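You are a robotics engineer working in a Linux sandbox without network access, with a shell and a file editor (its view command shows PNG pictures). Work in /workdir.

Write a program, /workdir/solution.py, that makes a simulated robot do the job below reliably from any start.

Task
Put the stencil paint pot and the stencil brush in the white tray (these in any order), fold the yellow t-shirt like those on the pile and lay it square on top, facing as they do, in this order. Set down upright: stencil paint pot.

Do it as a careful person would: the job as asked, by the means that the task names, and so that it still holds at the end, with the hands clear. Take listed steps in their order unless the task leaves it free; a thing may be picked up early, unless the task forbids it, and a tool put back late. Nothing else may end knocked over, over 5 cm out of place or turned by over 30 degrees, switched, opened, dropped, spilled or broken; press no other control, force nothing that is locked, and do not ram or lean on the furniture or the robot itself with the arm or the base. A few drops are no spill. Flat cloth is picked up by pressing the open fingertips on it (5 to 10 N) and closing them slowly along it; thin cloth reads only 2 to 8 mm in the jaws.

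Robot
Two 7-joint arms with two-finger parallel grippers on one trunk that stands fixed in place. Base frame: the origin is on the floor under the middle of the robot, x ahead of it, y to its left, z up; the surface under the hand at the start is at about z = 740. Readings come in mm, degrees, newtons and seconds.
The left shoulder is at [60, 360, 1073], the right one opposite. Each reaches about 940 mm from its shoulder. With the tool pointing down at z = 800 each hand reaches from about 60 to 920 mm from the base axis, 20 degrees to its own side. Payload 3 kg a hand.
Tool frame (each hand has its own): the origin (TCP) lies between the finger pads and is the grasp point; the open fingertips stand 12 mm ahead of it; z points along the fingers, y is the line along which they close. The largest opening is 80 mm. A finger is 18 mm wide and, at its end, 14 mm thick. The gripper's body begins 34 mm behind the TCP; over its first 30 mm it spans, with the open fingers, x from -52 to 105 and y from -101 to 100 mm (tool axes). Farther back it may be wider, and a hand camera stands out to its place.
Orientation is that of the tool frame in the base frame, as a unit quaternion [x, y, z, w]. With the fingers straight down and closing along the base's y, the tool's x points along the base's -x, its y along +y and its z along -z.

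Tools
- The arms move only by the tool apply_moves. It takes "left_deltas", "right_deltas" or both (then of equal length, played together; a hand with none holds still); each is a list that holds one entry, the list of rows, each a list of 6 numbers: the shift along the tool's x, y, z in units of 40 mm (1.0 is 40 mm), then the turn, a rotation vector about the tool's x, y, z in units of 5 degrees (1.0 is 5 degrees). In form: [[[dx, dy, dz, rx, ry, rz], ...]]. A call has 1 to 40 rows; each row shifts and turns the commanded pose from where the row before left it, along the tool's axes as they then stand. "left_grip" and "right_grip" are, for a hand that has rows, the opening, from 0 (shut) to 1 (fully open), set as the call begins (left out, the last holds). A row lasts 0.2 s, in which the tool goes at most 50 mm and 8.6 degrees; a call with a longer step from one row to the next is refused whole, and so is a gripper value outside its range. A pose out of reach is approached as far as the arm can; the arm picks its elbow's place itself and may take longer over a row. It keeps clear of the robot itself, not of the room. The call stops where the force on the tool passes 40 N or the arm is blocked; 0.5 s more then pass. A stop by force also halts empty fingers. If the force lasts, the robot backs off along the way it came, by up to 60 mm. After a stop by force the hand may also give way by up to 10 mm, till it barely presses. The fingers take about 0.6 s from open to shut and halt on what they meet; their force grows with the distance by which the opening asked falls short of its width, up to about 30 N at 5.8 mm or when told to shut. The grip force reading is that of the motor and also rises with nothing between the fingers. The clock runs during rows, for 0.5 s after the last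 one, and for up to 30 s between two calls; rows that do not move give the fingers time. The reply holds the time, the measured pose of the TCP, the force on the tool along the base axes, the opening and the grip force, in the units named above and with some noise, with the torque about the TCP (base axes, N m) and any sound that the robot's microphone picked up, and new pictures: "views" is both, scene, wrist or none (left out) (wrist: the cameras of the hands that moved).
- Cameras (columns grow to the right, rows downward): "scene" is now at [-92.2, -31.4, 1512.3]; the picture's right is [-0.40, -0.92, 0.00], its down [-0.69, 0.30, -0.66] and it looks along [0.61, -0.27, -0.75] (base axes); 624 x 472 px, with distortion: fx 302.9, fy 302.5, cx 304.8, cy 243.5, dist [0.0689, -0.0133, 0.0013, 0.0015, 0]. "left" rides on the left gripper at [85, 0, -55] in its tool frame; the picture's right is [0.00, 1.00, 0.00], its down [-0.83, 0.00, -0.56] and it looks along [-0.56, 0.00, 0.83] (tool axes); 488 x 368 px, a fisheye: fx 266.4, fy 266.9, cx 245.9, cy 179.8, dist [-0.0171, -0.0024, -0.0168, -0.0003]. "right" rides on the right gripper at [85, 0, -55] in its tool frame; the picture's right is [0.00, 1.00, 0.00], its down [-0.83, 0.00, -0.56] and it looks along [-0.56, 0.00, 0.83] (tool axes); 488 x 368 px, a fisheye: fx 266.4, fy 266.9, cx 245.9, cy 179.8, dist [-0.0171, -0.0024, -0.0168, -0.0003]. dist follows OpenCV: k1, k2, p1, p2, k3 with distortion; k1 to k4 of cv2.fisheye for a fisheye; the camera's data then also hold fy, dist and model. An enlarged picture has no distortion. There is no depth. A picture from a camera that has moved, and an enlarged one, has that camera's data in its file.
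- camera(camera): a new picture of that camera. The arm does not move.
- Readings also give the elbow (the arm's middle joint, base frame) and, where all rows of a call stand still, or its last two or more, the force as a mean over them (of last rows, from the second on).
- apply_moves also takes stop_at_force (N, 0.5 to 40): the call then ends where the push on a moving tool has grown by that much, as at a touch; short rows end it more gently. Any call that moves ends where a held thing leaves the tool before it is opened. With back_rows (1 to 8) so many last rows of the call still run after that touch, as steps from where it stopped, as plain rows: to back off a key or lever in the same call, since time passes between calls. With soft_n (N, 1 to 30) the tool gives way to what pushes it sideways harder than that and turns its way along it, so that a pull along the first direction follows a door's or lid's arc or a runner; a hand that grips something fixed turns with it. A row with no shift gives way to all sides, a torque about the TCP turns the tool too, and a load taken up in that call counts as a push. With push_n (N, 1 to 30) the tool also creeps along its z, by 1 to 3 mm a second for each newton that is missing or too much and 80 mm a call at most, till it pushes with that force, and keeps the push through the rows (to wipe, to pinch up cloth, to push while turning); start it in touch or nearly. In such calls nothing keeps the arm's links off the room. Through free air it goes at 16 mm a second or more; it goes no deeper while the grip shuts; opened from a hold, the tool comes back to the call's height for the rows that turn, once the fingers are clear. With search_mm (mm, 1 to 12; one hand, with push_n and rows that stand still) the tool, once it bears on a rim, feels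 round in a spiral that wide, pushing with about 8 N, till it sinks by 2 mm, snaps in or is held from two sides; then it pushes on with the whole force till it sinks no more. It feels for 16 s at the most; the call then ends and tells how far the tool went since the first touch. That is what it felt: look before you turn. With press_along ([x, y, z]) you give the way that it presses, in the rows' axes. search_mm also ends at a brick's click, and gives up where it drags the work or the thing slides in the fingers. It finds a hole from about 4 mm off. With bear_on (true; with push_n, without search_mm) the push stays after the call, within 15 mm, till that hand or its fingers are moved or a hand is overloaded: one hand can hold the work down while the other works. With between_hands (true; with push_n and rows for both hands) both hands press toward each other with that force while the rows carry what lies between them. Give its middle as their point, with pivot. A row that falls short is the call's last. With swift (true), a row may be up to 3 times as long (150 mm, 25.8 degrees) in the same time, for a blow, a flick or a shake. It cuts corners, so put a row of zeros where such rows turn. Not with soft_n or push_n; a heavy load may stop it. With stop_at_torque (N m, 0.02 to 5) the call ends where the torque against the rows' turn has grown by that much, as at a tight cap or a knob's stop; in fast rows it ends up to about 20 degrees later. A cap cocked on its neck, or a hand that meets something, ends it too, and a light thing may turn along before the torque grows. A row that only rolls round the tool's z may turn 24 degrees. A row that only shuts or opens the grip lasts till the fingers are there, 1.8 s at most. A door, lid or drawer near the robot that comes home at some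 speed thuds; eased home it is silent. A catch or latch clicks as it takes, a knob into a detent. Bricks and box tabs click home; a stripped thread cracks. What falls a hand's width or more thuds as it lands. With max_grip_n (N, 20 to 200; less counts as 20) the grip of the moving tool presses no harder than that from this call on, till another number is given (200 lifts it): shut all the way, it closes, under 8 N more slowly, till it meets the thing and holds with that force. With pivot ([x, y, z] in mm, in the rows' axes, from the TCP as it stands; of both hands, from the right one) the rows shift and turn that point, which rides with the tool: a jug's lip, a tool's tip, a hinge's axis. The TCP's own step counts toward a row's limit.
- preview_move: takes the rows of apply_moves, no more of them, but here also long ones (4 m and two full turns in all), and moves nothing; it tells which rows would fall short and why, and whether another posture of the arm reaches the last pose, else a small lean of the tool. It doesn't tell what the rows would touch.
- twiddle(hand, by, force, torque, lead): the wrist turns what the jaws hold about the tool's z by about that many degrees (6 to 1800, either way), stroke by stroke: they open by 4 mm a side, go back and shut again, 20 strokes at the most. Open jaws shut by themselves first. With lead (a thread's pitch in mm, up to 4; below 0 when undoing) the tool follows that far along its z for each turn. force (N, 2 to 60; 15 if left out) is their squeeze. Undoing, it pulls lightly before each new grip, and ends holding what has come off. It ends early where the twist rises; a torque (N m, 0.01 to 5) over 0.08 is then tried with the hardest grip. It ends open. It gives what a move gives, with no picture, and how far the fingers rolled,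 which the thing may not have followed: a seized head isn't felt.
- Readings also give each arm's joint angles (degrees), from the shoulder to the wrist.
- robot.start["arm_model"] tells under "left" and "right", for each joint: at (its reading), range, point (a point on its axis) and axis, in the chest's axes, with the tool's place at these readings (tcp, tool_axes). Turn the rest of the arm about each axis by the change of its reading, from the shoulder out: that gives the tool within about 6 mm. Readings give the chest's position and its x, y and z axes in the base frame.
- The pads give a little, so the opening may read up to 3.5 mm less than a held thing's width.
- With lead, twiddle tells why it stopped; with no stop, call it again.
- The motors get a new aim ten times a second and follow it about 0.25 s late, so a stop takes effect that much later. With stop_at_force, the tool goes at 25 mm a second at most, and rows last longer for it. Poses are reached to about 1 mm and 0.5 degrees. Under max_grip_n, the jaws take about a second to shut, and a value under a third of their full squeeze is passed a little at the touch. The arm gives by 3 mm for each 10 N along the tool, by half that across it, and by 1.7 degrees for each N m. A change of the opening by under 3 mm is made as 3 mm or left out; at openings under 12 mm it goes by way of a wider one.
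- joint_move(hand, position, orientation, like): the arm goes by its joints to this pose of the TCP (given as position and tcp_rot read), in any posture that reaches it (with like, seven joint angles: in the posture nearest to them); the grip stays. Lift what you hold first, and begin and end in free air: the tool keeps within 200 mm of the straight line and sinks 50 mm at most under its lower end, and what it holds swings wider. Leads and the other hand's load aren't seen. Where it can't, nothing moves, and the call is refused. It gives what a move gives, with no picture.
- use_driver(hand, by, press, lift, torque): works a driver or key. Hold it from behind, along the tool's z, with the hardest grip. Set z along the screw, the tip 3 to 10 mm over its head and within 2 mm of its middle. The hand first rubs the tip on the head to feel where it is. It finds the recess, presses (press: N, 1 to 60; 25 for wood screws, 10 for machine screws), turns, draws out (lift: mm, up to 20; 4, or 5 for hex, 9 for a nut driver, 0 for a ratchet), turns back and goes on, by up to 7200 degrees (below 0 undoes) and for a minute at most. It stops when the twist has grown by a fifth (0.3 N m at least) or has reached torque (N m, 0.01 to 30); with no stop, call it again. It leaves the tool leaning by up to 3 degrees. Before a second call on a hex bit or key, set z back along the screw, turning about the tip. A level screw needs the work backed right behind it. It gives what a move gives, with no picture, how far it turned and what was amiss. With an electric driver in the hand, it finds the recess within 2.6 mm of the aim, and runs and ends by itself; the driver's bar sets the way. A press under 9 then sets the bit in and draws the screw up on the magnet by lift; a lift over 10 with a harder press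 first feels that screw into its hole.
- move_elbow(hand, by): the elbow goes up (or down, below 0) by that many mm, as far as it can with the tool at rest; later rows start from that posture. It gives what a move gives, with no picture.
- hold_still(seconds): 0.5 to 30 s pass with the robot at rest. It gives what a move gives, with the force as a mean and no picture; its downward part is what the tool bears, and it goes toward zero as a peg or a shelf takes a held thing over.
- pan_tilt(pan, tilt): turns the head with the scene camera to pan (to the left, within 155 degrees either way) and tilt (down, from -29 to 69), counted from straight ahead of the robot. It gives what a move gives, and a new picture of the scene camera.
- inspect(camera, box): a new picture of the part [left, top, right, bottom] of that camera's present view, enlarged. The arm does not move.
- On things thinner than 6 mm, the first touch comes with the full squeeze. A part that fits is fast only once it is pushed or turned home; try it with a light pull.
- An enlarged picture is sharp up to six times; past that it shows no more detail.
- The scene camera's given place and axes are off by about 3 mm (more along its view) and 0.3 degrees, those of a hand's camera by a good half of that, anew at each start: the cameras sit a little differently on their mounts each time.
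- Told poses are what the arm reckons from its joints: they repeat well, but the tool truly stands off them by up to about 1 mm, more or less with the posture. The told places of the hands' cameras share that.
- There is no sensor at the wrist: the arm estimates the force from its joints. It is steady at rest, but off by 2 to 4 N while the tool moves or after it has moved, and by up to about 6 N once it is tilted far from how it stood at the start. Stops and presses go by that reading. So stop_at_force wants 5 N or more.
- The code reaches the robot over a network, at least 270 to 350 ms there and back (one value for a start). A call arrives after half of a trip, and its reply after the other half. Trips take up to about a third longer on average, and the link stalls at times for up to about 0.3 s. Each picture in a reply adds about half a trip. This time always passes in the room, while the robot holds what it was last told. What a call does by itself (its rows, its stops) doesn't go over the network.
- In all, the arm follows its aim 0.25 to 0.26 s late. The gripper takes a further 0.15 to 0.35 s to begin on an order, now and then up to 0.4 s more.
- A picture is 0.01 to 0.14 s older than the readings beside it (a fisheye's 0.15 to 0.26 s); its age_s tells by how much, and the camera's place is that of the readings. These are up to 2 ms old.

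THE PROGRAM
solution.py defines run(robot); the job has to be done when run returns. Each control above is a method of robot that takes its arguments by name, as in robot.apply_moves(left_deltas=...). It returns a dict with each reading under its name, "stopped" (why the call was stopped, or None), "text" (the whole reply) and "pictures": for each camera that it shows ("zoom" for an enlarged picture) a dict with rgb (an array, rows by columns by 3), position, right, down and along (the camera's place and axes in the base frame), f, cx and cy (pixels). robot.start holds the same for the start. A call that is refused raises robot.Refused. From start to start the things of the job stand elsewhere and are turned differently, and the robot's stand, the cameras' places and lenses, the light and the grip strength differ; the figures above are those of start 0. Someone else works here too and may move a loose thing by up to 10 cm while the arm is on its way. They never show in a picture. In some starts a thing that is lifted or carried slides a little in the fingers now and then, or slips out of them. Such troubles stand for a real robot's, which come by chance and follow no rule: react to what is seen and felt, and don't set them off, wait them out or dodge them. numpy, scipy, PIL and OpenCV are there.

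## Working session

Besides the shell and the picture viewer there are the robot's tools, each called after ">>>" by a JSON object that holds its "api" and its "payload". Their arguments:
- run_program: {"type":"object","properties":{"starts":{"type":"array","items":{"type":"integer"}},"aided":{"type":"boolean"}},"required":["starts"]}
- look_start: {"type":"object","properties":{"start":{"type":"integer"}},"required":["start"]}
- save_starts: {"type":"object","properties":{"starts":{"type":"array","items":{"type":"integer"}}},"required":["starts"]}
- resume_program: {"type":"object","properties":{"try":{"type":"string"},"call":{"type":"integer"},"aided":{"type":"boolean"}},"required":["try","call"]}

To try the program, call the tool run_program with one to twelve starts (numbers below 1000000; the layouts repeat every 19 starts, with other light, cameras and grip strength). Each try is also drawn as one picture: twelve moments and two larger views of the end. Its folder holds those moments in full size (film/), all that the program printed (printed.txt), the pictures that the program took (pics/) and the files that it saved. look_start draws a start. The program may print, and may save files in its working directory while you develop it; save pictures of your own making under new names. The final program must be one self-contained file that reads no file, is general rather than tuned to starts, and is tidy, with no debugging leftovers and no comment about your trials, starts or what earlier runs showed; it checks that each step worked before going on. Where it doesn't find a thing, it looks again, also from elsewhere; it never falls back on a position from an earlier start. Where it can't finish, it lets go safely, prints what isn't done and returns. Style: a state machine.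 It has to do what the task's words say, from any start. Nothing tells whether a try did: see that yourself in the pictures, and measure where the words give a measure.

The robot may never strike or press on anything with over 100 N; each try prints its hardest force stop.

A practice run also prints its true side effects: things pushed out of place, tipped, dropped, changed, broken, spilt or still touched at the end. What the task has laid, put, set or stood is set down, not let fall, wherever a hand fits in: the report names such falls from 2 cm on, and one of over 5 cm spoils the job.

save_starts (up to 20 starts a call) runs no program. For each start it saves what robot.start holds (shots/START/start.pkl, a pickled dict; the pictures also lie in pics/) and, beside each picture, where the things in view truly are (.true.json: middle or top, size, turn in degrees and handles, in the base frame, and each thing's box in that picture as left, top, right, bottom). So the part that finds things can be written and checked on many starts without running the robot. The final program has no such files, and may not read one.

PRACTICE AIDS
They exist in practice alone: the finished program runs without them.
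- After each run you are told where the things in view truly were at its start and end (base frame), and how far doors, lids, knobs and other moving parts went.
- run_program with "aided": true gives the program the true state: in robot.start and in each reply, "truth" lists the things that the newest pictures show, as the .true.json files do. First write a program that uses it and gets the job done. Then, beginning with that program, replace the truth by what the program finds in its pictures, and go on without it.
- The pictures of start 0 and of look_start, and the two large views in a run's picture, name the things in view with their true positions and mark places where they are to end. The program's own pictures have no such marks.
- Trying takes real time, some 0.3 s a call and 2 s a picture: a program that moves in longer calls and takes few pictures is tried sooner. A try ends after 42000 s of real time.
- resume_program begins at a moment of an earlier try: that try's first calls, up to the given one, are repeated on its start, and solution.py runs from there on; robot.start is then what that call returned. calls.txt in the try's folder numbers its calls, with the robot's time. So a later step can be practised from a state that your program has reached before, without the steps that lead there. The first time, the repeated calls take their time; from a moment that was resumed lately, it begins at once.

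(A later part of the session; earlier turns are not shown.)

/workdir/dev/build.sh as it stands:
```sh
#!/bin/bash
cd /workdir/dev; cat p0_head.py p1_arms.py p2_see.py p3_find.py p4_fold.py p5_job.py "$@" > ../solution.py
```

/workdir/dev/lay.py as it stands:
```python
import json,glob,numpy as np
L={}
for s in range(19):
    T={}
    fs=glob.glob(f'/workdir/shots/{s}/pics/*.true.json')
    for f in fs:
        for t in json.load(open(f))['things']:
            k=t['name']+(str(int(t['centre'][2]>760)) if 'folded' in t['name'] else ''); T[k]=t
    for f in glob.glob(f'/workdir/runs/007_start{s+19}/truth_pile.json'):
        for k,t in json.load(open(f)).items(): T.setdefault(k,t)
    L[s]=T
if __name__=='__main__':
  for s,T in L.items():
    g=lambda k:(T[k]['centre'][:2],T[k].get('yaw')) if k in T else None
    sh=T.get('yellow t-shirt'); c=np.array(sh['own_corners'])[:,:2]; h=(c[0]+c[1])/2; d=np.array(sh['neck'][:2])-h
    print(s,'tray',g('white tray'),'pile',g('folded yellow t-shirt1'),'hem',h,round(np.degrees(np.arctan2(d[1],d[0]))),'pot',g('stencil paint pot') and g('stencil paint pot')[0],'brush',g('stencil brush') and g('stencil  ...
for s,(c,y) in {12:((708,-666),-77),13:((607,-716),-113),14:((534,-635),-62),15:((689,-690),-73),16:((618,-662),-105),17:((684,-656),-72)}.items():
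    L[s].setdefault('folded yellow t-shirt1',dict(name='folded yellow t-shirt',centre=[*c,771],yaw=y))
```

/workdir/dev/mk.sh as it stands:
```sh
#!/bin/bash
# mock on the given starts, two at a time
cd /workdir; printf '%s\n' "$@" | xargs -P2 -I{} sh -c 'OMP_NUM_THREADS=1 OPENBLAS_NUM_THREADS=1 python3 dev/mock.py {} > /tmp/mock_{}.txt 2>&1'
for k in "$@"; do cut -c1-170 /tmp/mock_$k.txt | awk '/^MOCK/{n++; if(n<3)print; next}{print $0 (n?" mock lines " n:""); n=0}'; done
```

```bash
cd /workdir && sed -n 270,501p dev/p5_job.py; cat dev/mock.py
```

```text
        arms.move(dict(right=raised(poses[0], 100)), dict(right=poses[0]), grip=opening)
        arms.stay(['right'], 4, push_n=SLIDE_PUSH)
        sink = arms.pose('right')[2] - 0.3 * SLIDE_PUSH - poses[0][2]
        arms.move(*[dict(right=raised(p, sink)) for p in poses[1:]], step=18, push_n=SLIDE_PUSH)
        arms.move(dict(right=raised(arms.pose('right'), 80)))

    def look_along(self, frame, *way_there):
        """The views of both hands from the two ends of the shirt."""
        over = dict(left=pose(frame(50, 0), 1020, frame.angle), right=pose(frame(390, 0), 1020, frame.angle + 180))
        views = self.views(self.arms.move(*way_there, over, views='wrist'), *HANDS)
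        return [view.without(self.pile.place(rectangle(FOLDED)), PILE_TOP) for view in views]

    # -------- folding

    def prepare_fold(self):
        self.begin_again = self.prepare_fold
        self.shirt = self.search('the t-shirt, lying flat,', find_shirt)
        self.pile = self.search_pile(self.shirt.place(SHIRT))
        self.arms.move(dict(right=pose(self.shirt(200, 0), 1000)))
        return self.draw_nearer

    def draw_nearer(self):
        """Slide the flat shirt toward the robot where a hand would not reach its hold."""
        plan = plan_slide(self.arms, self.shirt, self.pile, self.tray, self.table_edge)
        if plan:
            press, way = plan
            self.slide([pose(xy, CLOTH_Z, self.shirt.angle) for xy in (press, press + way)], opening=60)
            self.shirt = self.search('the t-shirt, lying flat,', find_shirt)
        return self.fold_first_side

    def fold_first_side(self):
        """Lift the shirt by its left fold line and lay it down on its face, with that side under the hands."""
        arms, span = self.arms, SHOULDER_HOLD - HEM_HOLD
        obstacles = np.concatenate([found.obstacles() for found in self.found.values()])
        laid = plan_lay(arms, self.pile, self.tray, obstacles, self.table_edge)

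        def hold(line, z, lean=0):
            return dict(left=pose(line(-span / 2, 0), z, line.angle, lean * line.v),
                        right=pose(line(span / 2, 0), z, line.angle + 180, lean * line.v))

        start, end = self.shirt.moved(HEM_HOLD + span / 2, LIFT_LINE), laid.moved(HEM_HOLD + span / 2, LAID_LINE)
        views = self.views(arms.move(hold(start, 860), grip=45, views='wrist'), *HANDS)
        plane = Map(views, self.shirt, (-60, 500), (-60, 260), TABLE + 2)
        if not lies_as(plane, SHIRT):
            raise Setback('the t-shirt is no longer where it was seen')
        arms.move(hold(start, CLOTH_Z))
        self.pinch(HANDS, 45)
        self.draw(hold(start, 770), hold(start.moved(0, 0, -4), 830), step=32)
        swing = [hold(start.moved(0, 0, -18).toward(end.moved(0, 325), share), 1135) for share in np.linspace(0, 1, 4)]
        self.draw(hold(start.moved(0, 0, -8), 900), *swing, step=32)
        lay = ((320, 1085, 0), (230, 1000, 0), (140, 905, 0), (50, 810, 4), (0, 765, 12))
        self.draw(*[hold(end.moved(0, v), z, lean) for v, z, lean in lay], step=25)
        self.release(25)
        self.shirt, self.begin_again = laid, self.check_first_side
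        arms.move(hold(end.moved(0, -15), 800, 12), hold(end, 880))
        return self.check_first_side

    def check_first_side(self):
        for shift in (50, 0, 100):
            self.seen = self.look_along(self.shirt.moved(0, shift))
            fit = Fit(self.seen, 'cloth', TABLE + 4, self.shirt, one_side_folded, (90, 90))
            if fit.agreement > 0.55:
                self.shirt = fit.frame
                self.fold_line = dict(zip(HANDS, np.clip(FOLDED[1] - fit.sizes, 85, 105)))
                self.strip = fit.frame.moved(0, FOLDED[1] / 2 - fit.sizes.mean())
                self.begin_again = self.check_second_side
                return self.fold_second_side
        raise Trouble('the first side of the t-shirt did not fold in')

    def side_edges(self):
        """How far the cloth reaches out on the second side, at the hold of each hand that has some to fold."""
        plane = Map(self.seen, self.shirt, (0, 440), (100, 300), TABLE + 4, cell=2.0)
        cloth = plane['cloth']
        edges = {h: 100 + plane.cell * cloth[np.abs(plane.u[:, 0] - SIDE_HOLDS[h][0]) < 7].sum(1).min() for h in HANDS}
        return {h: edge for h, edge in edges.items() if edge > self.fold_line[h] + 40}

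    def fold_second_side(self):
        """Take the other side by its hem and its sleeve and swing it over onto the back."""
        shirt, edges, opening, bite = self.shirt, self.side_edges(), 42, 28
        if not edges:
            return self.check_second_side

        def swing(angle, dz=0, dv=0):
            poses = {}
            for h, edge in edges.items():
                radius = edge - bite - self.fold_line[h] + opening / 4 - 4
                v = edge - bite + opening / 2 + radius * (np.cos(np.radians(angle)) - 1)
                z = CLOTH_Z + 0.85 * radius * np.sin(np.radians(angle)) + (10 if h == 'left' else 16) * min(1, angle / 90)
                poses[h] = pose(shirt(SIDE_HOLDS[h][0], v + dv), z + dz, shirt.angle + (0 if h == 'left' else 180),
                                12 * shirt.v * max(0, angle / 90 - 1))
            return poses

        self.arms.move(swing(0, 70), swing(0), grip=opening)
        self.pinch(list(edges), opening)
        self.draw(*[swing(angle) for angle in (20, 45, 70, 95, 120, 145, 165, 180)], step=28)
        self.release(25)
        self.arms.move(swing(180, -4, -25), step=13)      # wipes the pinched crease out
        self.arms.move(swing(180, 35, -30), swing(180, 120, -15))
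        return self.check_second_side

    def check_second_side(self):
        for shift in (5, 50, -40):
            self.seen = self.look_along(self.strip.moved(0, shift))
            if self.side_edges():
                return self.fold_second_side
            fit = Fit(self.seen, 'cloth', TABLE + 7, self.strip, both_sides_folded, (185, 185, 445))
            if fit.agreement > 0.6:
                self.strip, self.strip_sizes = fit.frame, fit.sizes
                return self.fold_hem
        raise Trouble('the sides of the t-shirt did not fold to a straight strip')

    def fold_hem(self):
        """Lift the hem, see how far that draws the shirt along, and lay it on the collar's end."""
        arms, strip = self.arms, self.strip
        for h in HANDS:
            arms.untwist(h)

        def hold(u, z, spread=HEM_SPREAD + 2, lean=0):
            return dict(left=pose(strip(u, spread), z, strip.angle - 90, -lean * strip.u),
                        right=pose(strip(u, -spread), z, strip.angle + 90, -lean * strip.u))

        arms.move(dict(left=pose(strip(0, 110), 900, strip.angle - 90), right=pose(strip(200, -80), 900, strip.angle + 90)),
                  hold(6, 840, 78), hold(6, CLOTH_Z + 5, HEM_SPREAD), grip=36)
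        self.pinch(HANDS, 36)
        self.draw(hold(10, 775), hold(10, 815), step=28)
        reply = self.draw(*[hold(u, CLOTH_Z + dz) for u, dz in ((10, 205), (60, 200), (120, 175))], step=28, views='wrist')
        collar_end = both_sides_folded(*self.strip_sizes[:2], SHIRT_LENGTH)[1:-1]
        collar_end = [(280, collar_end[0][1])] + collar_end + [(280, collar_end[-1][1])]
        strip = strip.moved(self.strip_sizes[2] - SHIRT_LENGTH - HEM_DRAG, 0)
        fit = Fit(self.views(reply, *HANDS), 'cloth', TABLE + 7, strip, lambda: collar_end, reaches=(45, 25, 12, 12))
        strip = fit.frame if fit.agreement > 0.4 else strip
        end = SHIRT_LENGTH - 33
        self.draw(hold(end - 95, CLOTH_Z + 140), hold(end - 35, CLOTH_Z + 80, lean=5), hold(end, CLOTH_Z + 24, lean=10), step=28)
        self.release(16)
        self.shirt, self.begin_again = strip.moved(SHIRT_LENGTH - FOLDED[0] / 2, 0), self.check_fold
        arms.move(hold(end + 30, CLOTH_Z + 18, lean=10), step=15)      # wipes the pinched creases out
        arms.move(hold(end + 35, CLOTH_Z + 60, lean=10), hold(end + 15, 880, 78), hold(end - 60, 970, 130))
        for h in HANDS:
            arms.untwist(h)
        arms.move(dict(left=LEFT_PARKED))
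        return self.check_fold

    def look_at_folded(self):
        """Measure the folded shirt on the table."""
        easiest = self.arms.easiest_yaw('right', self.shirt.origin)
        for z, turn in ((1025, 0), (1100, -60), (1100, 60)):
            view = self.look_down('right', self.shirt.origin, z, easiest + turn, grip=OPEN)
            fit = find_folded([view.without(self.pile.place(rectangle(FOLDED)), PILE_TOP)], self.shirt)
            if fit:
                self.shirt, self.size = fit.frame, fit.sizes
                return
        raise Trouble('the folded t-shirt was not found')

    def check_fold(self):
        self.look_at_folded()
        if np.abs(self.size - FOLDED).max() > 40:
            raise Trouble('the t-shirt did not fold to the size of those on the pile')
        self.to_do = self.to_do[-1:]
        outline = self.shirt.place(rectangle(self.size))
        self.pile = self.look_at_pile(self.pile, outline) or self.search_pile(outline)
        self.tow_start, self.tow_way = plan_tow(self.arms, self.shirt, self.size[0], self.pile, self.tray, self.table_edge)
        return self.line_up

    # -------- onto the pile

    def line_up(self):
        """Slide and turn the folded shirt to where its way onto the pile begins."""
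        arms, now, goal = self.arms, self.shirt, self.tow_start
        if now.near(goal, 15, 5):
            return self.turn_over
        way, turn = goal.origin - now.origin, wrap(goal.angle - now.angle)
        beyond_reach = np.clip(arms.radius('right', goal.origin) - 765, 0, 50)
        lead = unit(way) * min(length(way) / 5, 25) - arms.outward('right', goal.origin) * beyond_reach
        press = Frame((0, 0), now.angle + turn / 2).local(lead)
        frames = [now.toward(goal, share) for share in np.linspace(0, 1, 2 + int(abs(turn) / 15))]
        self.slide([pose(frame.place(press), CLOTH_Z + 10, frame.angle) for frame in frames], opening=OPEN)
        self.shirt = goal
        self.look_at_folded()
        return self.line_up

    @staticmethod
    def at_edge(frame, u, z, lean=0):
        """The right hand's pose on the shirt's lower edge, which runs across the frame's u."""
        return dict(right=pose(frame(u, 0), z, frame.angle + 90, lean * frame.u))

    def turn_over(self):
        """Draw the lower edge over the collar in a low arc, which rolls the shirt face up."""
        arms, at = self.arms, self.at_edge
        edge, end = self.shirt.moved(EDGE_INSET - self.size[0] / 2, 0), self.size[0] - EDGE_INSET + ROLL
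        arms.move(at(edge, 0, 850, 6), at(edge, 0, CLOTH_Z + 10, 6), grip=45)
        self.pinch(['right'], 45)
        self.draw(at(edge, 0, 775, 6), at(edge, 15, TABLE + 85), step=25)
        self.begin_again = self.give_up_tow
        arc = ((70, 130, 0), (150, 150, -5), (250, 150, -10), (330, 132, -15), (end, 80, -15))
        reply = self.draw(*[at(edge, u, TABLE + z, lean) for u, z, lean in arc], step=25, views='wrist')
        behind = Map(self.views(reply, 'right'), edge.moved(end, 0), (-180, -160), (-60, 20), TABLE + 10)
        if behind['table'].sum() > behind['cloth'].sum():      # the collar is still tucked under
            self.draw(at(edge, end - 60, TABLE + 175, -10), at(edge, end - 30, TABLE + 150, -10),
                      at(edge, end + 10, TABLE + 80, -15), step=25)
        return self.tow

    def give_up_tow(self):
        raise Trouble('the t-shirt was lost on its way to the pile')

    def tow(self):
        """Draw the shirt over the table and onto the pile, lifting its edge clear of the pile's."""
        arms, at, end = self.arms, self.at_edge, self.tow_way[-1]

        def height(frame):
            to_pile = box_distance(self.pile, FOLDED, frame(-20, np.linspace(-92, 92, 7))).min()
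            return min(np.interp(to_pile, [25, 90], [PILE_TOP + 80, TABLE + 70]),
                       PILE_TOP + np.interp(length(frame.origin - end.origin), [0, 30, 150], [30, 47, 80]))

        self.draw(*[at(frame, 0, height(frame), -15) for frame in self.tow_way], step=28)
        self.release(30)
        self.begin_again = self.check_pile
        arms.move(at(end, 12, PILE_TOP + 70, -10), at(end, 0, 950))
        return self.check_pile

    def check_pile(self):
        view = self.look_down('right', self.pile.origin, 1050, grip=OPEN)
        flower, area = middle_of([view], 'red', self.pile, 170, PILE_TOP + 22)
        outline = Fit([view], 'cloth', PILE_TOP, self.pile, folded, FOLDED, reaches=(35, 20, 12))
        overhang = box_distance(self.pile, FOLDED, outline.frame.place(outline.corners)).max()
        if area < 2000 or length(self.pile.local(flower) - PRINT_ON_PILE) > 25 or overhang > 25:
            raise Trouble('the t-shirt does not lie square on the pile')
        self.to_do.clear()
        return None


def run(robot):
    Job(robot).run()
"""Kinematic stand-in for the robot: follows rows, checks limits, draws flat pictures."""
import sys, os, pickle, copy, numpy as np, cv2, runpy
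from scipy.spatial.transform import Rotation as Rot
sys.path.insert(0,'/workdir/dev')
import kin, vt
from lay import L
class Refused(Exception): pass
class Mock:
    Refused = Refused
    def __init__(s, k):
        s.start = pickle.load(open(f'/workdir/shots/{k%19}/start.pkl','rb')); s.T = copy.deepcopy(L[k%19])
        s.T.setdefault('folded yellow t-shirt1', dict(name='folded yellow t-shirt', centre=[650,-700,771], yaw=-90))
        s.start['truth'] = list(s.T.values()); s.st = {k: v for k, v in s.start.items() if k != 'pictures'}
        s.p = {h: np.array(s.st[h+'_position'], float) for h in vt.HANDS}; s.R = {h: Rot.from_quat(s.st[h+'_tcp_rot']).as_matrix() for h in vt.HANDS}
        s.q = {h: s.st[h+'_joint angles'] for h in vt.HANDS}; s.n = 0; s.held = {}; s.stage = 0
        s.shirt = vt.tframe(s.T['yellow t-shirt']).place(vt.SHIRT); s.scene = s.start['pictures']['scene']; s.flower = None
        s.pos = {n: np.array(s.T[n]['centre'][:2]+[740.]) for n in ('stencil brush', 'stencil paint pot')}
    def pic(s, c):
        p = dict(s.scene if c == 'scene' else s.start['pictures'][c])
        if c != 'scene':
            R = s.R[c]; p.update(position=s.p[c]+R@[85,0,-55], right=R@[0,1,0], down=R@[-.829,0,-.559], along=R@[-.559,0,.829])
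        im = np.zeros_like(p['rgb']); im[:] = (150,140,120); p['rgb'] = im; v = vt.View.__new__(vt.View); v.picture = p; v.position = np.array(p['position'])
        def fill(P3, col, hull=False):
            a, b = v.project(P3); ok = a > -900; q = np.stack([a, b], -1)[ok]
            if len(q) < 3: return
            q = (q*16).astype('i4'); cv2.fillPoly(im, [cv2.convexHull(q) if hull else q], col, shift=4)
        def poly(c, z): return vt.at_height(vt.along_outline(c)[0], z)
        for x in range(230, 1130, 100):
            for y in range(-1180, 500, 100): fill(poly([(x,y+102),(x+102,y+102),(x+102,y),(x,y)], 740), (70,105,95))
        fill(poly(s.shirt, 743), (180,150,45))
        t = s.T['folded yellow t-shirt1']; F = vt.Frame(t['centre'][:2], t['yaw']+90); c_ = F.place(vt.folded(*vt.FOLDED))
        fill(poly(c_, 762), (180,150,45)); ring = np.array([vt.heading(a) for a in range(0, 360, 15)])
        fill(vt.at_height(F(-66, 0)+40*ring, 782), (170,55,60))
        t = s.T['white tray']; c_ = vt.Frame(t['centre'][:2], t['yaw']).place(vt.rectangle(vt.TRAY)); fill(np.r_[poly(c_, 741), poly(c_, 780)], (190,180,162), True)
        for n, r, h, col in (('stencil brush', 13, 84, (150,105,65)), ('stencil paint pot', 21, 52, (160,45,45))):
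            q = s.pos[n]; fill(np.r_[vt.at_height(q[:2]+r*ring, q[2]), vt.at_height(q[:2]+r*ring, q[2]+h)], col, True)
        return p
    def reply(s, cams=()):
        s.n += 1
        for h in vt.HANDS: s.st.update({h+'_position': s.p[h].round(1).tolist(), h+'_tcp_rot': Rot.from_matrix(s.R[h]).as_quat().tolist(), h+'_joint angles': np.round(s.q[h]).tolist(), h+'_elbow': kin.fk(h, s.q[h])[2][3].round().tolist()})
        for n in s.pos: s.T[n]['centre'][:2] = s.pos[n][:2].tolist()
        return dict(s.st, stopped=None, text='', pictures={c: s.pic(c) for c in cams}, truth=list(s.T.values()))
    def pan_tilt(s, pan, tilt):
        a = np.r_[np.cos(np.radians(tilt))*vt.heading(pan), -np.sin(np.radians(tilt))]; r = np.r_[vt.heading(pan-90), 0]
        s.st['head pan, tilt'] = [pan, tilt]; s.scene = dict(s.scene, along=a, right=r, down=np.cross(a, r)); return s.reply(['scene'])
    def camera(s, camera): return s.reply([camera])
    def joint_move(s, hand, position, orientation, like):
        s.p[hand] = np.array(position, float); s.R[hand] = Rot.from_quat(orientation).as_matrix(); old = np.round(s.q[hand])
        s.q[hand], e = kin.ik(hand, like, s.p[hand], s.R[hand], it=100); s.st['t'] += 2
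        if os.environ.get('V'): print('joint_move', s.n+1, hand, old, np.round(s.q[hand]), 'err %.0f' % e)
        return s.reply()
    def hold_still(s, seconds): return s.reply()
    def inspect(s, camera, box): return s.reply()
    def release(s, h):
        w = s.held.pop(h, None)
        if w != 'cloth' or 'cloth' in s.held.values(): return
        s.stage += 1; l, r = s.p['left'][:2], s.p['right'][:2]; P = s.prog
        if s.stage == 1: s.G = vt.Frame(l, vt.bearing(r-l)).moved(-18, 62); s.shirt = s.G.place(P['one_side_folded'](88, 90))
        if s.stage == 2: s.shirt = s.G.place(P['both_sides_folded'](185, 190, 448))
        if s.stage == 3: s.K = s.G.moved(448-115, 0); s.shirt = s.K.place(P['folded'](229, 189))
        if s.stage >= 4:
            d = s.K.local(s.grabbed); end = abs(d[0]) > abs(d[1]); way = vt.bearing(r-s.grabbed)
            s.K = vt.Frame(r-(105 if end else 88)*vt.heading(way), way+(180 if end else 90)); s.shirt = s.K.place(P['folded'](229, 189))
            s.T['yellow t-shirt'].update(centre=[*s.K(0, 0), 790], neck=[*s.K(100, 0), 790])
    def apply_moves(s, views='none', **k):
        hs = [h for h in vt.HANDS if h+'_deltas' in k]
        assert len({len(k[h+'_deltas'][0]) for h in hs}) == 1 and 1 <= len(k[hs[0]+'_deltas'][0]) <= 40
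        for h in hs:
            g = k.get(h+'_grip')
            if g is not None:
                assert 0 <= g <= 1; s.st[h+'_finger_gap'] = 80*g
                if g > 0: s.release(h)
                else:
                    s.held[h] = next((n for n in s.pos if np.linalg.norm(s.pos[n][:2]-s.p[h][:2]) < 15), 'cloth')
                    s.st[h+'_finger_gap'] = {'cloth': 4.0, 'stencil brush': 23, 'stencil paint pot': 41.6}[s.held[h]]
            p0 = s.p[h].copy(); R0 = s.R[h].copy()
            if g == 0: s.grabbed = p0[:2]
            for row in k[h+'_deltas'][0]:
                assert all(type(x) is float for x in row); row = np.array(row)
                assert np.linalg.norm(row[:3])*40 <= 50 and np.linalg.norm(row[3:])*5 <= 8.6, row
                s.p[h] = s.p[h]+s.R[h]@row[:3]*40; s.R[h] = s.R[h]@Rot.from_rotvec(np.radians(row[3:]*5)).as_matrix()
                s.q[h], e = kin.ik(h, s.q[h], s.p[h], s.R[h])
                el = kin.fk(h, s.q[h])[2][3]; s.worst = max(getattr(s, 'worst', (0,)), (round(el[1]), s.n+1, round(el[2]))); s.low = min(getattr(s, 'low', (9999,)), (round(el[2]), s.n+1, h))
                if e > 2 or abs(s.q[h][4]) > 100: print('MOCK call', s.n+1, h, s.p[h].round(), 'err %.0f' % e, np.round(s.q[h]))
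            if s.held.get(h) in s.pos: s.pos[s.held[h]] += s.p[h]-p0; s.pos[s.held[h]][2] = max(744, s.pos[s.held[h]][2])
            if 'push_n' in k and h not in s.held and s.stage == 0: s.shirt = s.shirt+(s.p[h]-p0)[:2]
            if 'push_n' in k and h not in s.held and s.stage >= 3 and h == 'right':
                turn = vt.wrap(vt.bearing(s.R[h][:2, 0])-vt.bearing(R0[:2, 0])); s.K = vt.Frame(s.p[h][:2]+vt.Frame((0, 0), turn).place(s.K.origin-p0[:2]), s.K.angle+turn); s.shirt = s.K.place(s.prog['folded'](229, 189))
        if os.environ.get('V') == '2': print(s.n+1, *[(s.p[h].round(), np.round(s.q[h])) for h in hs])
        s.st['t'] += 0.2*len(k[hs[0]+'_deltas'][0])+0.8
        if s.stage == 2 and len(s.held) == 2 and s.p['left'][2] > 850 and not hasattr(s, 'dragged'):
            s.dragged = 1; s.G = s.G.moved(-118, 0); s.shirt = s.shirt-118*s.G.u
        return s.reply({'none': [], 'scene': ['scene'], 'wrist': hs, 'both': ['scene']+hs}[views])
if __name__ == '__main__':
    for k in map(int, sys.argv[1:]):
        d = f'/tmp/mock/x_start{k}'; os.makedirs(d, exist_ok=True); os.chdir(d)
        m = Mock(k); m.prog = runpy.run_path('/workdir/solution.py'); m.prog['run'](m); print('start', k, 'calls', m.n, 't %.0f' % m.st['t'], 'elbow y', m.worst, 'z', m.low)
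```

```bash
cd /workdir && dev/build.sh w_log.py && time dev/mk.sh $(seq 0 18)
```

```text
Done.
start 0 calls 73 t 172 elbow y (394, 56, 1398) z (1089, 70, 'right')
Done.
start 1 calls 78 t 178 elbow y (393, 59, 1398) z (1101, 74, 'right')
Done.
start 2 calls 79 t 181 elbow y (398, 60, 1397) z (1102, 75, 'right')
Done.
start 3 calls 79 t 187 elbow y (401, 59, 1397) z (1061, 75, 'right')
Done.
start 4 calls 77 t 174 elbow y (404, 58, 1397) z (1102, 55, 'left')
Done.
start 5 calls 76 t 174 elbow y (417, 58, 1395) z (1090, 72, 'right')
Done.
start 6 calls 77 t 180 elbow y (389, 58, 1398) z (1062, 74, 'right')
Done.
start 7 calls 74 t 169 elbow y (406, 55, 1396) z (1102, 53, 'left')
Done.
start 8 calls 80 t 183 elbow y (413, 60, 1395) z (1101, 57, 'left')
Done.
start 9 calls 78 t 174 elbow y (416, 61, 1395) z (1101, 59, 'left')
Done.
start 10 calls 76 t 170 elbow y (392, 59, 1398) z (1103, 57, 'left')
Done.
start 11 calls 77 t 175 elbow y (417, 58, 1395) z (1101, 56, 'left')
Done.
start 12 calls 77 t 176 elbow y (373, 58, 1399) z (1103, 56, 'left')
Done.
start 13 calls 77 t 176 elbow y (413, 59, 1395) z (1064, 73, 'right')
Done.
start 14 calls 77 t 170 elbow y (398, 60, 1397) z (1103, 58, 'left')
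Done.
start 15 calls 75 t 173 elbow y (417, 58, 1395) z (1099, 19, 'left')
Done.
start 16 calls 80 t 183 elbow y (400, 60, 1397) z (1096, 76, 'right')
Done.
start 17 calls 76 t 172 elbow y (410, 58, 1396) z (1101, 56, 'left')
Done.
start 18 calls 81 t 182 elbow y (414, 61, 1395) z (1101, 58, 'left')
real	0m47.786s
user	1m28.753s
sys	0m1.320s
```

```bash
cd /workdir && cat > dev/h_items.py <<'EOF'
def HOOK(s, name, nxt):
    return None if nxt == s.prepare_fold else nxt
EOF
dev/build.sh w_log.py h_items.py && dev/mk.sh 0 1
```

```text
Not done: fold the t-shirt; lay the t-shirt square on the pile
start 0 calls 24 t 44 elbow y (347, 3, 1398) z (1140, 21, 'left')
Not done: fold the t-shirt; lay the t-shirt square on the pile
start 1 calls 22 t 40 elbow y (348, 2, 1388) z (1182, 19, 'left')
```

>>> {"api": "run_program", "payload": {"starts": [95,96,97,98,99,100,101,102,103,104,105,106], "aided": true}}

```text
start 95: the program ran to its end; ended at 56 s after 22 calls; force stops 0; side effects: none; picture: runs/016_start95/film.png
truly, at the start (base frame, mm): stencil paint pot middle [577.0, 28.0, 766.0], turned 112.0 degrees; white tray inside top [755.0, 34.0, 744.0], turned -117.0 degrees; stencil brush middle [429.0, -153.0, 782.0], turned -145.0 degrees; yellow t-shirt middle [660.0, -396.0, 742.0], its own corners (two of the hem, then the upper outer ends) [[423.0, -236.0, 742.0], [433.0, -569.0, 742.0], [781.0, -645.0, 743.0], [767.0, -140.0, 743.0]], the middle of its top edge [862.0, -390.0, 742.0], 100% lying open; white tray middle [755.0, 34.0, 760.0], turned -117.0 degrees
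truly, at the end (base frame, mm): stencil paint pot middle [743.0, -1.0, 770.0], turned -104.0 degrees; white tray inside top [755.0, 34.0, 744.0], turned -117.0 degrees; stencil brush middle [747.0, 81.0, 786.0], turned -116.0 degrees; yellow t-shirt middle [660.0, -396.0, 742.0], its own corners (two of the hem, then the upper outer ends) [[423.0, -236.0, 742.0], [433.0, -569.0, 742.0], [781.0, -645.0, 743.0], [767.0, -140.0, 743.0]], the middle of its top edge [862.0, -390.0, 742.0], 100% lying open; white tray middle [755.0, 34.0, 760.0], turned -117.0 degrees
Not done: fold the t-shirt; lay the t-shirt square on the pile

start 96: the program ran to its end; ended at 54 s after 22 calls; force stops 0; side effects: none; picture: runs/016_start96/film.png
truly, at the start (base frame, mm): stencil paint pot middle [467.0, 76.0, 766.0], turned 13.0 degrees; white tray inside top [764.0, 139.0, 744.0], turned -107.0 degrees; stencil brush middle [599.0, 117.0, 782.0], turned 178.0 degrees; yellow t-shirt middle [671.0, -240.0, 742.0], its own corners (two of the hem, then the upper outer ends) [[408.0, -131.0, 742.0], [484.0, -455.0, 742.0], [840.0, -460.0, 743.0], [725.0, 32.0, 743.0]], the middle of its top edge [869.0, -194.0, 742.0], 100% lying open; folded yellow t-shirt middle [541.0, -590.0, 771.0], turned -115.0 degrees; folded yellow t-shirt middle [550.0, -585.0, 750.0], turned -118.0 degrees; white tray middle [764.0, 139.0, 760.0], turned -107.0 degrees
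truly, at the end (base frame, mm): stencil paint pot middle [753.0, 102.0, 770.0], turned 166.0 degrees; white tray inside top [764.0, 139.0, 744.0], turned -107.0 degrees; stencil brush middle [753.0, 186.0, 786.0], turned -176.0 degrees; yellow t-shirt middle [671.0, -240.0, 742.0], its own corners (two of the hem, then the upper outer ends) [[408.0, -131.0, 742.0], [484.0, -455.0, 742.0], [840.0, -460.0, 743.0], [725.0, 32.0, 743.0]], the middle of its top edge [869.0, -194.0, 742.0], 100% lying open; white tray middle [764.0, 139.0, 760.0], turned -107.0 degrees; folded yellow t-shirt middle [541.0, -590.0, 771.0], turned -115.0 degrees; folded yellow t-shirt middle [550.0, -585.0, 750.0], turned -118.0 degrees
Not done: fold the t-shirt; lay the t-shirt square on the pile

start 97: the program ran to its end; ended at 56 s after 22 calls; force stops 0; side effects: none; picture: runs/016_start97/film.png
truly, at the start (base frame, mm): stencil paint pot middle [426.0, 58.0, 766.0], turned -70.0 degrees; white tray inside top [802.0, 236.0, 744.0], turned -57.0 degrees; stencil brush middle [573.0, 248.0, 782.0], turned -64.0 degrees; yellow t-shirt middle [731.0, -197.0, 742.0], its own corners (two of the hem, then the upper outer ends) [[465.0, -96.0, 742.0], [550.0, -418.0, 742.0], [906.0, -412.0, 743.0], [777.0, 76.0, 743.0]], the middle of its top edge [927.0, -146.0, 742.0], 100% lying open; white tray middle [802.0, 236.0, 760.0], turned -57.0 degrees
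truly, at the end (base frame, mm): stencil paint pot middle [780.0, 212.0, 770.0], turned 64.0 degrees; white tray inside top [802.0, 236.0, 744.0], turned -57.0 degrees; stencil brush middle [810.0, 287.0, 786.0], turned -62.0 degrees; yellow t-shirt middle [731.0, -197.0, 742.0], its own corners (two of the hem, then the upper outer ends) [[465.0, -96.0, 742.0], [550.0, -418.0, 742.0], [906.0, -412.0, 743.0], [777.0, 76.0, 743.0]], the middle of its top edge [927.0, -146.0, 742.0], 100% lying open; white tray middle [802.0, 236.0, 760.0], turned -57.0 degrees; folded yellow t-shirt middle [610.0, -667.0, 771.0], turned -104.0 degrees; folded yellow t-shirt middle [620.0, -667.0, 750.0], turned -107.0 degrees
Not done: fold the t-shirt; lay the t-shirt square on the pile

start 98: the program ran to its end; ended at 56 s after 22 calls; force stops 0; side effects: none; picture: runs/016_start98/film.png
truly, at the start (base frame, mm): stencil paint pot middle [471.0, 50.0, 766.0], turned -8.0 degrees; white tray inside top [819.0, 114.0, 744.0], turned -71.0 degrees; stencil brush middle [609.0, 90.0, 782.0], turned -15.0 degrees; yellow t-shirt middle [678.0, -316.0, 742.0], its own corners (two of the hem, then the upper outer ends) [[430.0, -176.0, 742.0], [466.0, -507.0, 742.0], [820.0, -554.0, 743.0], [764.0, -53.0, 743.0]], the middle of its top edge [880.0, -294.0, 742.0], 100% lying open; white tray middle [819.0, 114.0, 760.0], turned -71.0 degrees
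truly, at the end (base frame, mm): stencil paint pot middle [789.0, 77.0, 770.0], turned 117.0 degrees; white tray inside top [818.0, 114.0, 744.0], turned -71.0 degrees; stencil brush middle [814.0, 152.0, 786.0], turned -7.0 degrees; yellow t-shirt middle [678.0, -316.0, 742.0], its own corners (two of the hem, then the upper outer ends) [[430.0, -176.0, 742.0], [466.0, -507.0, 742.0], [820.0, -554.0, 743.0], [764.0, -53.0, 743.0]], the middle of its top edge [880.0, -294.0, 742.0], 100% lying open; white tray middle [818.0, 114.0, 760.0], turned -71.0 degrees
Not done: fold the t-shirt; lay the t-shirt square on the pile

start 99: the program ran to its end; ended at 56 s after 22 calls; force stops 0; side effects: none; picture: runs/016_start99/film.png
truly, at the start (base frame, mm): stencil paint pot middle [642.0, 60.0, 766.0], turned -145.0 degrees; white tray inside top [805.0, 196.0, 744.0], turned -98.0 degrees; stencil brush middle [578.0, 274.0, 782.0], turned -46.0 degrees; yellow t-shirt middle [657.0, -246.0, 742.0], its own corners (two of the hem, then the upper outer ends) [[425.0, -80.0, 742.0], [426.0, -413.0, 742.0], [772.0, -498.0, 743.0], [771.0, 7.0, 743.0]], the middle of its top edge [860.0, -245.0, 742.0], 100% lying open; white tray middle [805.0, 196.0, 760.0], turned -98.0 degrees
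truly, at the end (base frame, mm): stencil paint pot middle [800.0, 159.0, 770.0], turned -11.0 degrees; white tray inside top [805.0, 196.0, 744.0], turned -98.0 degrees; stencil brush middle [833.0, 230.0, 786.0], turned -48.0 degrees; yellow t-shirt middle [657.0, -246.0, 742.0], its own corners (two of the hem, then the upper outer ends) [[425.0, -80.0, 742.0], [426.0, -413.0, 742.0], [772.0, -498.0, 743.0], [771.0, 7.0, 743.0]], the middle of its top edge [860.0, -245.0, 742.0], 100% lying open; white tray middle [805.0, 196.0, 760.0], turned -98.0 degrees; folded yellow t-shirt middle [690.0, -726.0, 771.0], turned -63.0 degrees; folded yellow t-shirt middle [697.0, -721.0, 750.0], turned -66.0 degrees
Not done: fold the t-shirt; lay the t-shirt square on the pile

start 100: the program ran to its end; ended at 69 s after 31 calls; force stops 0; side effects: none; picture: runs/016_start100/film.png
truly, at the start (base frame, mm): stencil paint pot middle [559.0, 21.0, 766.0], turned 111.0 degrees; white tray inside top [725.0, 159.0, 744.0], turned -73.0 degrees; stencil brush middle [583.0, 368.0, 782.0], turned -22.0 degrees; yellow t-shirt middle [788.0, -217.0, 742.0], its own corners (two of the hem, then the upper outer ends) [[534.0, -88.0, 742.0], [585.0, -417.0, 742.0], [940.0, -449.0, 743.0], [862.0, 49.0, 743.0]], the middle of its top edge [989.0, -186.0, 742.0], 100% lying open; white tray middle [725.0, 159.0, 760.0], turned -73.0 degrees; folded yellow t-shirt middle [624.0, -537.0, 771.0], turned -100.0 degrees; folded yellow t-shirt middle [634.0, -540.0, 750.0], turned -103.0 degrees
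truly, at the end (base frame, mm): stencil paint pot middle [731.0, 125.0, 770.0], turned 128.0 degrees; white tray inside top [725.0, 159.0, 744.0], turned -73.0 degrees; stencil brush middle [727.0, 176.0, 757.0], turned 76.0 degrees; yellow t-shirt middle [788.0, -217.0, 742.0], its own corners (two of the hem, then the upper outer ends) [[534.0, -88.0, 742.0], [585.0, -417.0, 742.0], [940.0, -449.0, 743.0], [862.0, 49.0, 743.0]], the middle of its top edge [989.0, -186.0, 742.0], 100% lying open; white tray middle [725.0, 159.0, 760.0], turned -73.0 degrees; folded yellow t-shirt middle [624.0, -537.0, 771.0], turned -100.0 degrees; folded yellow t-shirt middle [634.0, -540.0, 750.0], turned -103.0 degrees
Setback: the stencil brush slipped from the fingers
Not done: fold the t-shirt; lay the t-shirt square on the pile

start 101: the program ran to its end; ended at 53 s after 21 calls; force stops 0; side effects: none; picture: runs/016_start101/film.png
truly, at the start (base frame, mm): stencil paint pot middle [473.0, 173.0, 766.0], turned -66.0 degrees; white tray inside top [731.0, 85.0, 744.0], turned -172.0 degrees; stencil brush middle [592.0, 1.0, 782.0], turned 94.0 degrees; yellow t-shirt middle [687.0, -309.0, 742.0], its own corners (two of the hem, then the upper outer ends) [[444.0, -161.0, 742.0], [469.0, -493.0, 742.0], [821.0, -552.0, 743.0], [783.0, -49.0, 743.0]], the middle of its top edge [890.0, -294.0, 742.0], 100% lying open; white tray middle [731.0, 85.0, 760.0], turned -172.0 degrees
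truly, at the end (base frame, mm): stencil paint pot middle [697.0, 78.0, 770.0], turned 26.0 degrees; white tray inside top [731.0, 85.0, 744.0], turned -172.0 degrees; stencil brush middle [769.0, 120.0, 786.0], turned 105.0 degrees; yellow t-shirt middle [687.0, -309.0, 742.0], its own corners (two of the hem, then the upper outer ends) [[444.0, -161.0, 742.0], [469.0, -493.0, 742.0], [821.0, -552.0, 743.0], [783.0, -49.0, 743.0]], the middle of its top edge [890.0, -294.0, 742.0], 100% lying open; white tray middle [731.0, 85.0, 760.0], turned -172.0 degrees
Not done: fold the t-shirt; lay the t-shirt square on the pile

start 102: the program ran to its end; ended at 55 s after 22 calls; force stops 0; side effects: none; picture: runs/016_start102/film.png
truly, at the start (base frame, mm): stencil paint pot middle [657.0, 348.0, 766.0], turned 115.0 degrees; white tray inside top [799.0, 147.0, 744.0], turned 121.0 degrees; stencil brush middle [608.0, 134.0, 782.0], turned 122.0 degrees; yellow t-shirt middle [626.0, -244.0, 742.0], its own corners (two of the hem, then the upper outer ends) [[379.0, -103.0, 742.0], [413.0, -434.0, 742.0], [766.0, -484.0, 743.0], [714.0, 18.0, 743.0]], the middle of its top edge [828.0, -224.0, 742.0], 100% lying open; white tray middle [799.0, 147.0, 760.0], turned 121.0 degrees
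truly, at the end (base frame, mm): stencil paint pot middle [799.0, 120.0, 770.0], turned -124.0 degrees; white tray inside top [799.0, 147.0, 744.0], turned 121.0 degrees; stencil brush middle [807.0, 194.0, 786.0], turned 128.0 degrees; yellow t-shirt middle [626.0, -244.0, 742.0], its own corners (two of the hem, then the upper outer ends) [[379.0, -103.0, 742.0], [413.0, -434.0, 742.0], [766.0, -484.0, 743.0], [714.0, 18.0, 743.0]], the middle of its top edge [828.0, -224.0, 742.0], 100% lying open; white tray middle [799.0, 147.0, 760.0], turned 121.0 degrees; folded yellow t-shirt middle [524.0, -647.0, 771.0], turned -83.0 degrees; folded yellow t-shirt middle [536.0, -638.0, 750.0], turned -86.0 degrees
Not done: fold the t-shirt; lay the t-shirt square on the pile

start 103: the program ran to its end; ended at 57 s after 22 calls; force stops 0; side effects: none; picture: runs/016_start103/film.png
truly, at the start (base frame, mm): stencil paint pot middle [432.0, -70.0, 766.0], turned -68.0 degrees; white tray inside top [739.0, 60.0, 744.0], turned -83.0 degrees; stencil brush middle [530.0, 245.0, 782.0], turned 38.0 degrees; yellow t-shirt middle [743.0, -324.0, 742.0], its own corners (two of the hem, then the upper outer ends) [[504.0, -168.0, 742.0], [520.0, -501.0, 742.0], [870.0, -570.0, 743.0], [846.0, -66.0, 743.0]], the middle of its top edge [946.0, -314.0, 742.0], 100% lying open; white tray middle [739.0, 60.0, 760.0], turned -83.0 degrees; folded yellow t-shirt middle [616.0, -688.0, 771.0], turned -95.0 degrees; folded yellow t-shirt middle [626.0, -690.0, 750.0], turned -98.0 degrees
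truly, at the end (base frame, mm): stencil paint pot middle [731.0, 27.0, 770.0], turned 93.0 degrees; white tray inside top [739.0, 60.0, 744.0], turned -83.0 degrees; stencil brush middle [763.0, 100.0, 786.0], turned 28.0 degrees; yellow t-shirt middle [743.0, -324.0, 742.0], its own corners (two of the hem, then the upper outer ends) [[504.0, -168.0, 742.0], [520.0, -501.0, 742.0], [870.0, -570.0, 743.0], [846.0, -66.0, 743.0]], the middle of its top edge [946.0, -314.0, 742.0], 100% lying open; white tray middle [739.0, 60.0, 760.0], turned -83.0 degrees; folded yellow t-shirt middle [616.0, -688.0, 771.0], turned -95.0 degrees; folded yellow t-shirt middle [626.0, -690.0, 750.0], turned -98.0 degrees
Not done: fold the t-shirt; lay the t-shirt square on the pile

start 104: the program ran to its end; ended at 83 s after 33 calls; force stops 0; side effects: none; picture: runs/016_start104/film.png
truly, at the start (base frame, mm): stencil paint pot middle [482.0, 235.0, 766.0], turned -61.0 degrees; white tray inside top [712.0, 219.0, 744.0], turned -81.0 degrees; stencil brush middle [418.0, 282.0, 782.0], turned -26.0 degrees; yellow t-shirt middle [649.0, -182.0, 742.0], its own corners (two of the hem, then the upper outer ends) [[415.0, -19.0, 742.0], [420.0, -352.0, 742.0], [767.0, -433.0, 743.0], [759.0, 72.0, 743.0]], the middle of its top edge [852.0, -179.0, 742.0], 100% lying open; white tray middle [712.0, 219.0, 760.0], turned -81.0 degrees
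truly, at the end (base frame, mm): stencil paint pot middle [716.0, 184.0, 770.0], turned 76.0 degrees; white tray inside top [712.0, 219.0, 744.0], turned -81.0 degrees; stencil brush middle [734.0, 265.0, 786.0], turned -27.0 degrees; yellow t-shirt middle [649.0, -182.0, 742.0], its own corners (two of the hem, then the upper outer ends) [[415.0, -19.0, 742.0], [420.0, -352.0, 742.0], [767.0, -433.0, 743.0], [759.0, 72.0, 743.0]], the middle of its top edge [852.0, -179.0, 742.0], 100% lying open; white tray middle [712.0, 219.0, 760.0], turned -81.0 degrees; folded yellow t-shirt middle [692.0, -670.0, 771.0], turned -56.0 degrees; folded yellow t-shirt middle [697.0, -664.0, 750.0], turned -58.0 degrees
Setback: the stencil paint pot slipped from the fingers
Not done: fold the t-shirt; lay the t-shirt square on the pile

start 105: the program ran to its end; ended at 53 s after 21 calls; force stops 1, the hardest at 40 N; side effects: none; picture: runs/016_start105/film.png
truly, at the start (base frame, mm): stencil paint pot middle [502.0, 141.0, 766.0], turned -115.0 degrees; white tray inside top [725.0, 143.0, 744.0], turned -78.0 degrees; stencil brush middle [563.0, 131.0, 782.0], turned 163.0 degrees; yellow t-shirt middle [666.0, -267.0, 742.0], its own corners (two of the hem, then the upper outer ends) [[406.0, -150.0, 742.0], [473.0, -476.0, 742.0], [829.0, -491.0, 743.0], [726.0, 3.0, 743.0]], the middle of its top edge [865.0, -226.0, 742.0], 100% lying open; white tray middle [725.0, 143.0, 760.0], turned -78.0 degrees
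truly, at the end (base frame, mm): stencil paint pot middle [728.0, 113.0, 770.0], turned 28.0 degrees; white tray inside top [725.0, 143.0, 744.0], turned -78.0 degrees; stencil brush middle [751.0, 188.0, 786.0], turned 169.0 degrees; yellow t-shirt middle [666.0, -267.0, 742.0], its own corners (two of the hem, then the upper outer ends) [[406.0, -150.0, 742.0], [473.0, -476.0, 742.0], [829.0, -491.0, 743.0], [726.0, 3.0, 743.0]], the middle of its top edge [865.0, -226.0, 742.0], 100% lying open; white tray middle [725.0, 143.0, 760.0], turned -78.0 degrees; folded yellow t-shirt middle [554.0, -647.0, 771.0], turned -58.0 degrees; folded yellow t-shirt middle [560.0, -642.0, 750.0], turned -60.0 degrees
Not done: fold the t-shirt; lay the t-shirt square on the pile

start 106: the program ran to its end; ended at 57 s after 22 calls; force stops 0; side effects: none; picture: runs/016_start106/film.png
truly, at the start (base frame, mm): stencil paint pot middle [639.0, 10.0, 766.0], turned 168.0 degrees; white tray inside top [767.0, 199.0, 744.0], turned -112.0 degrees; stencil brush middle [508.0, 240.0, 782.0], turned 101.0 degrees; yellow t-shirt middle [696.0, -222.0, 742.0], its own corners (two of the hem, then the upper outer ends) [[440.0, -97.0, 742.0], [496.0, -425.0, 742.0], [852.0, -451.0, 743.0], [767.0, 46.0, 743.0]], the middle of its top edge [896.0, -188.0, 742.0], 100% lying open; white tray middle [767.0, 199.0, 760.0], turned -112.0 degrees
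truly, at the end (base frame, mm): stencil paint pot middle [756.0, 169.0, 770.0], turned -39.0 degrees; white tray inside top [767.0, 199.0, 744.0], turned -112.0 degrees; stencil brush middle [758.0, 249.0, 786.0], turned 104.0 degrees; yellow t-shirt middle [696.0, -222.0, 742.0], its own corners (two of the hem, then the upper outer ends) [[440.0, -97.0, 742.0], [496.0, -425.0, 742.0], [852.0, -451.0, 743.0], [767.0, 46.0, 743.0]], the middle of its top edge [896.0, -188.0, 742.0], 100% lying open; white tray middle [767.0, 199.0, 760.0], turned -112.0 degrees; folded yellow t-shirt middle [625.0, -636.0, 771.0], turned -76.0 degrees; folded yellow t-shirt middle [635.0, -624.0, 750.0], turned -79.0 degrees
Not done: fold the t-shirt; lay the t-shirt square on the pile
```

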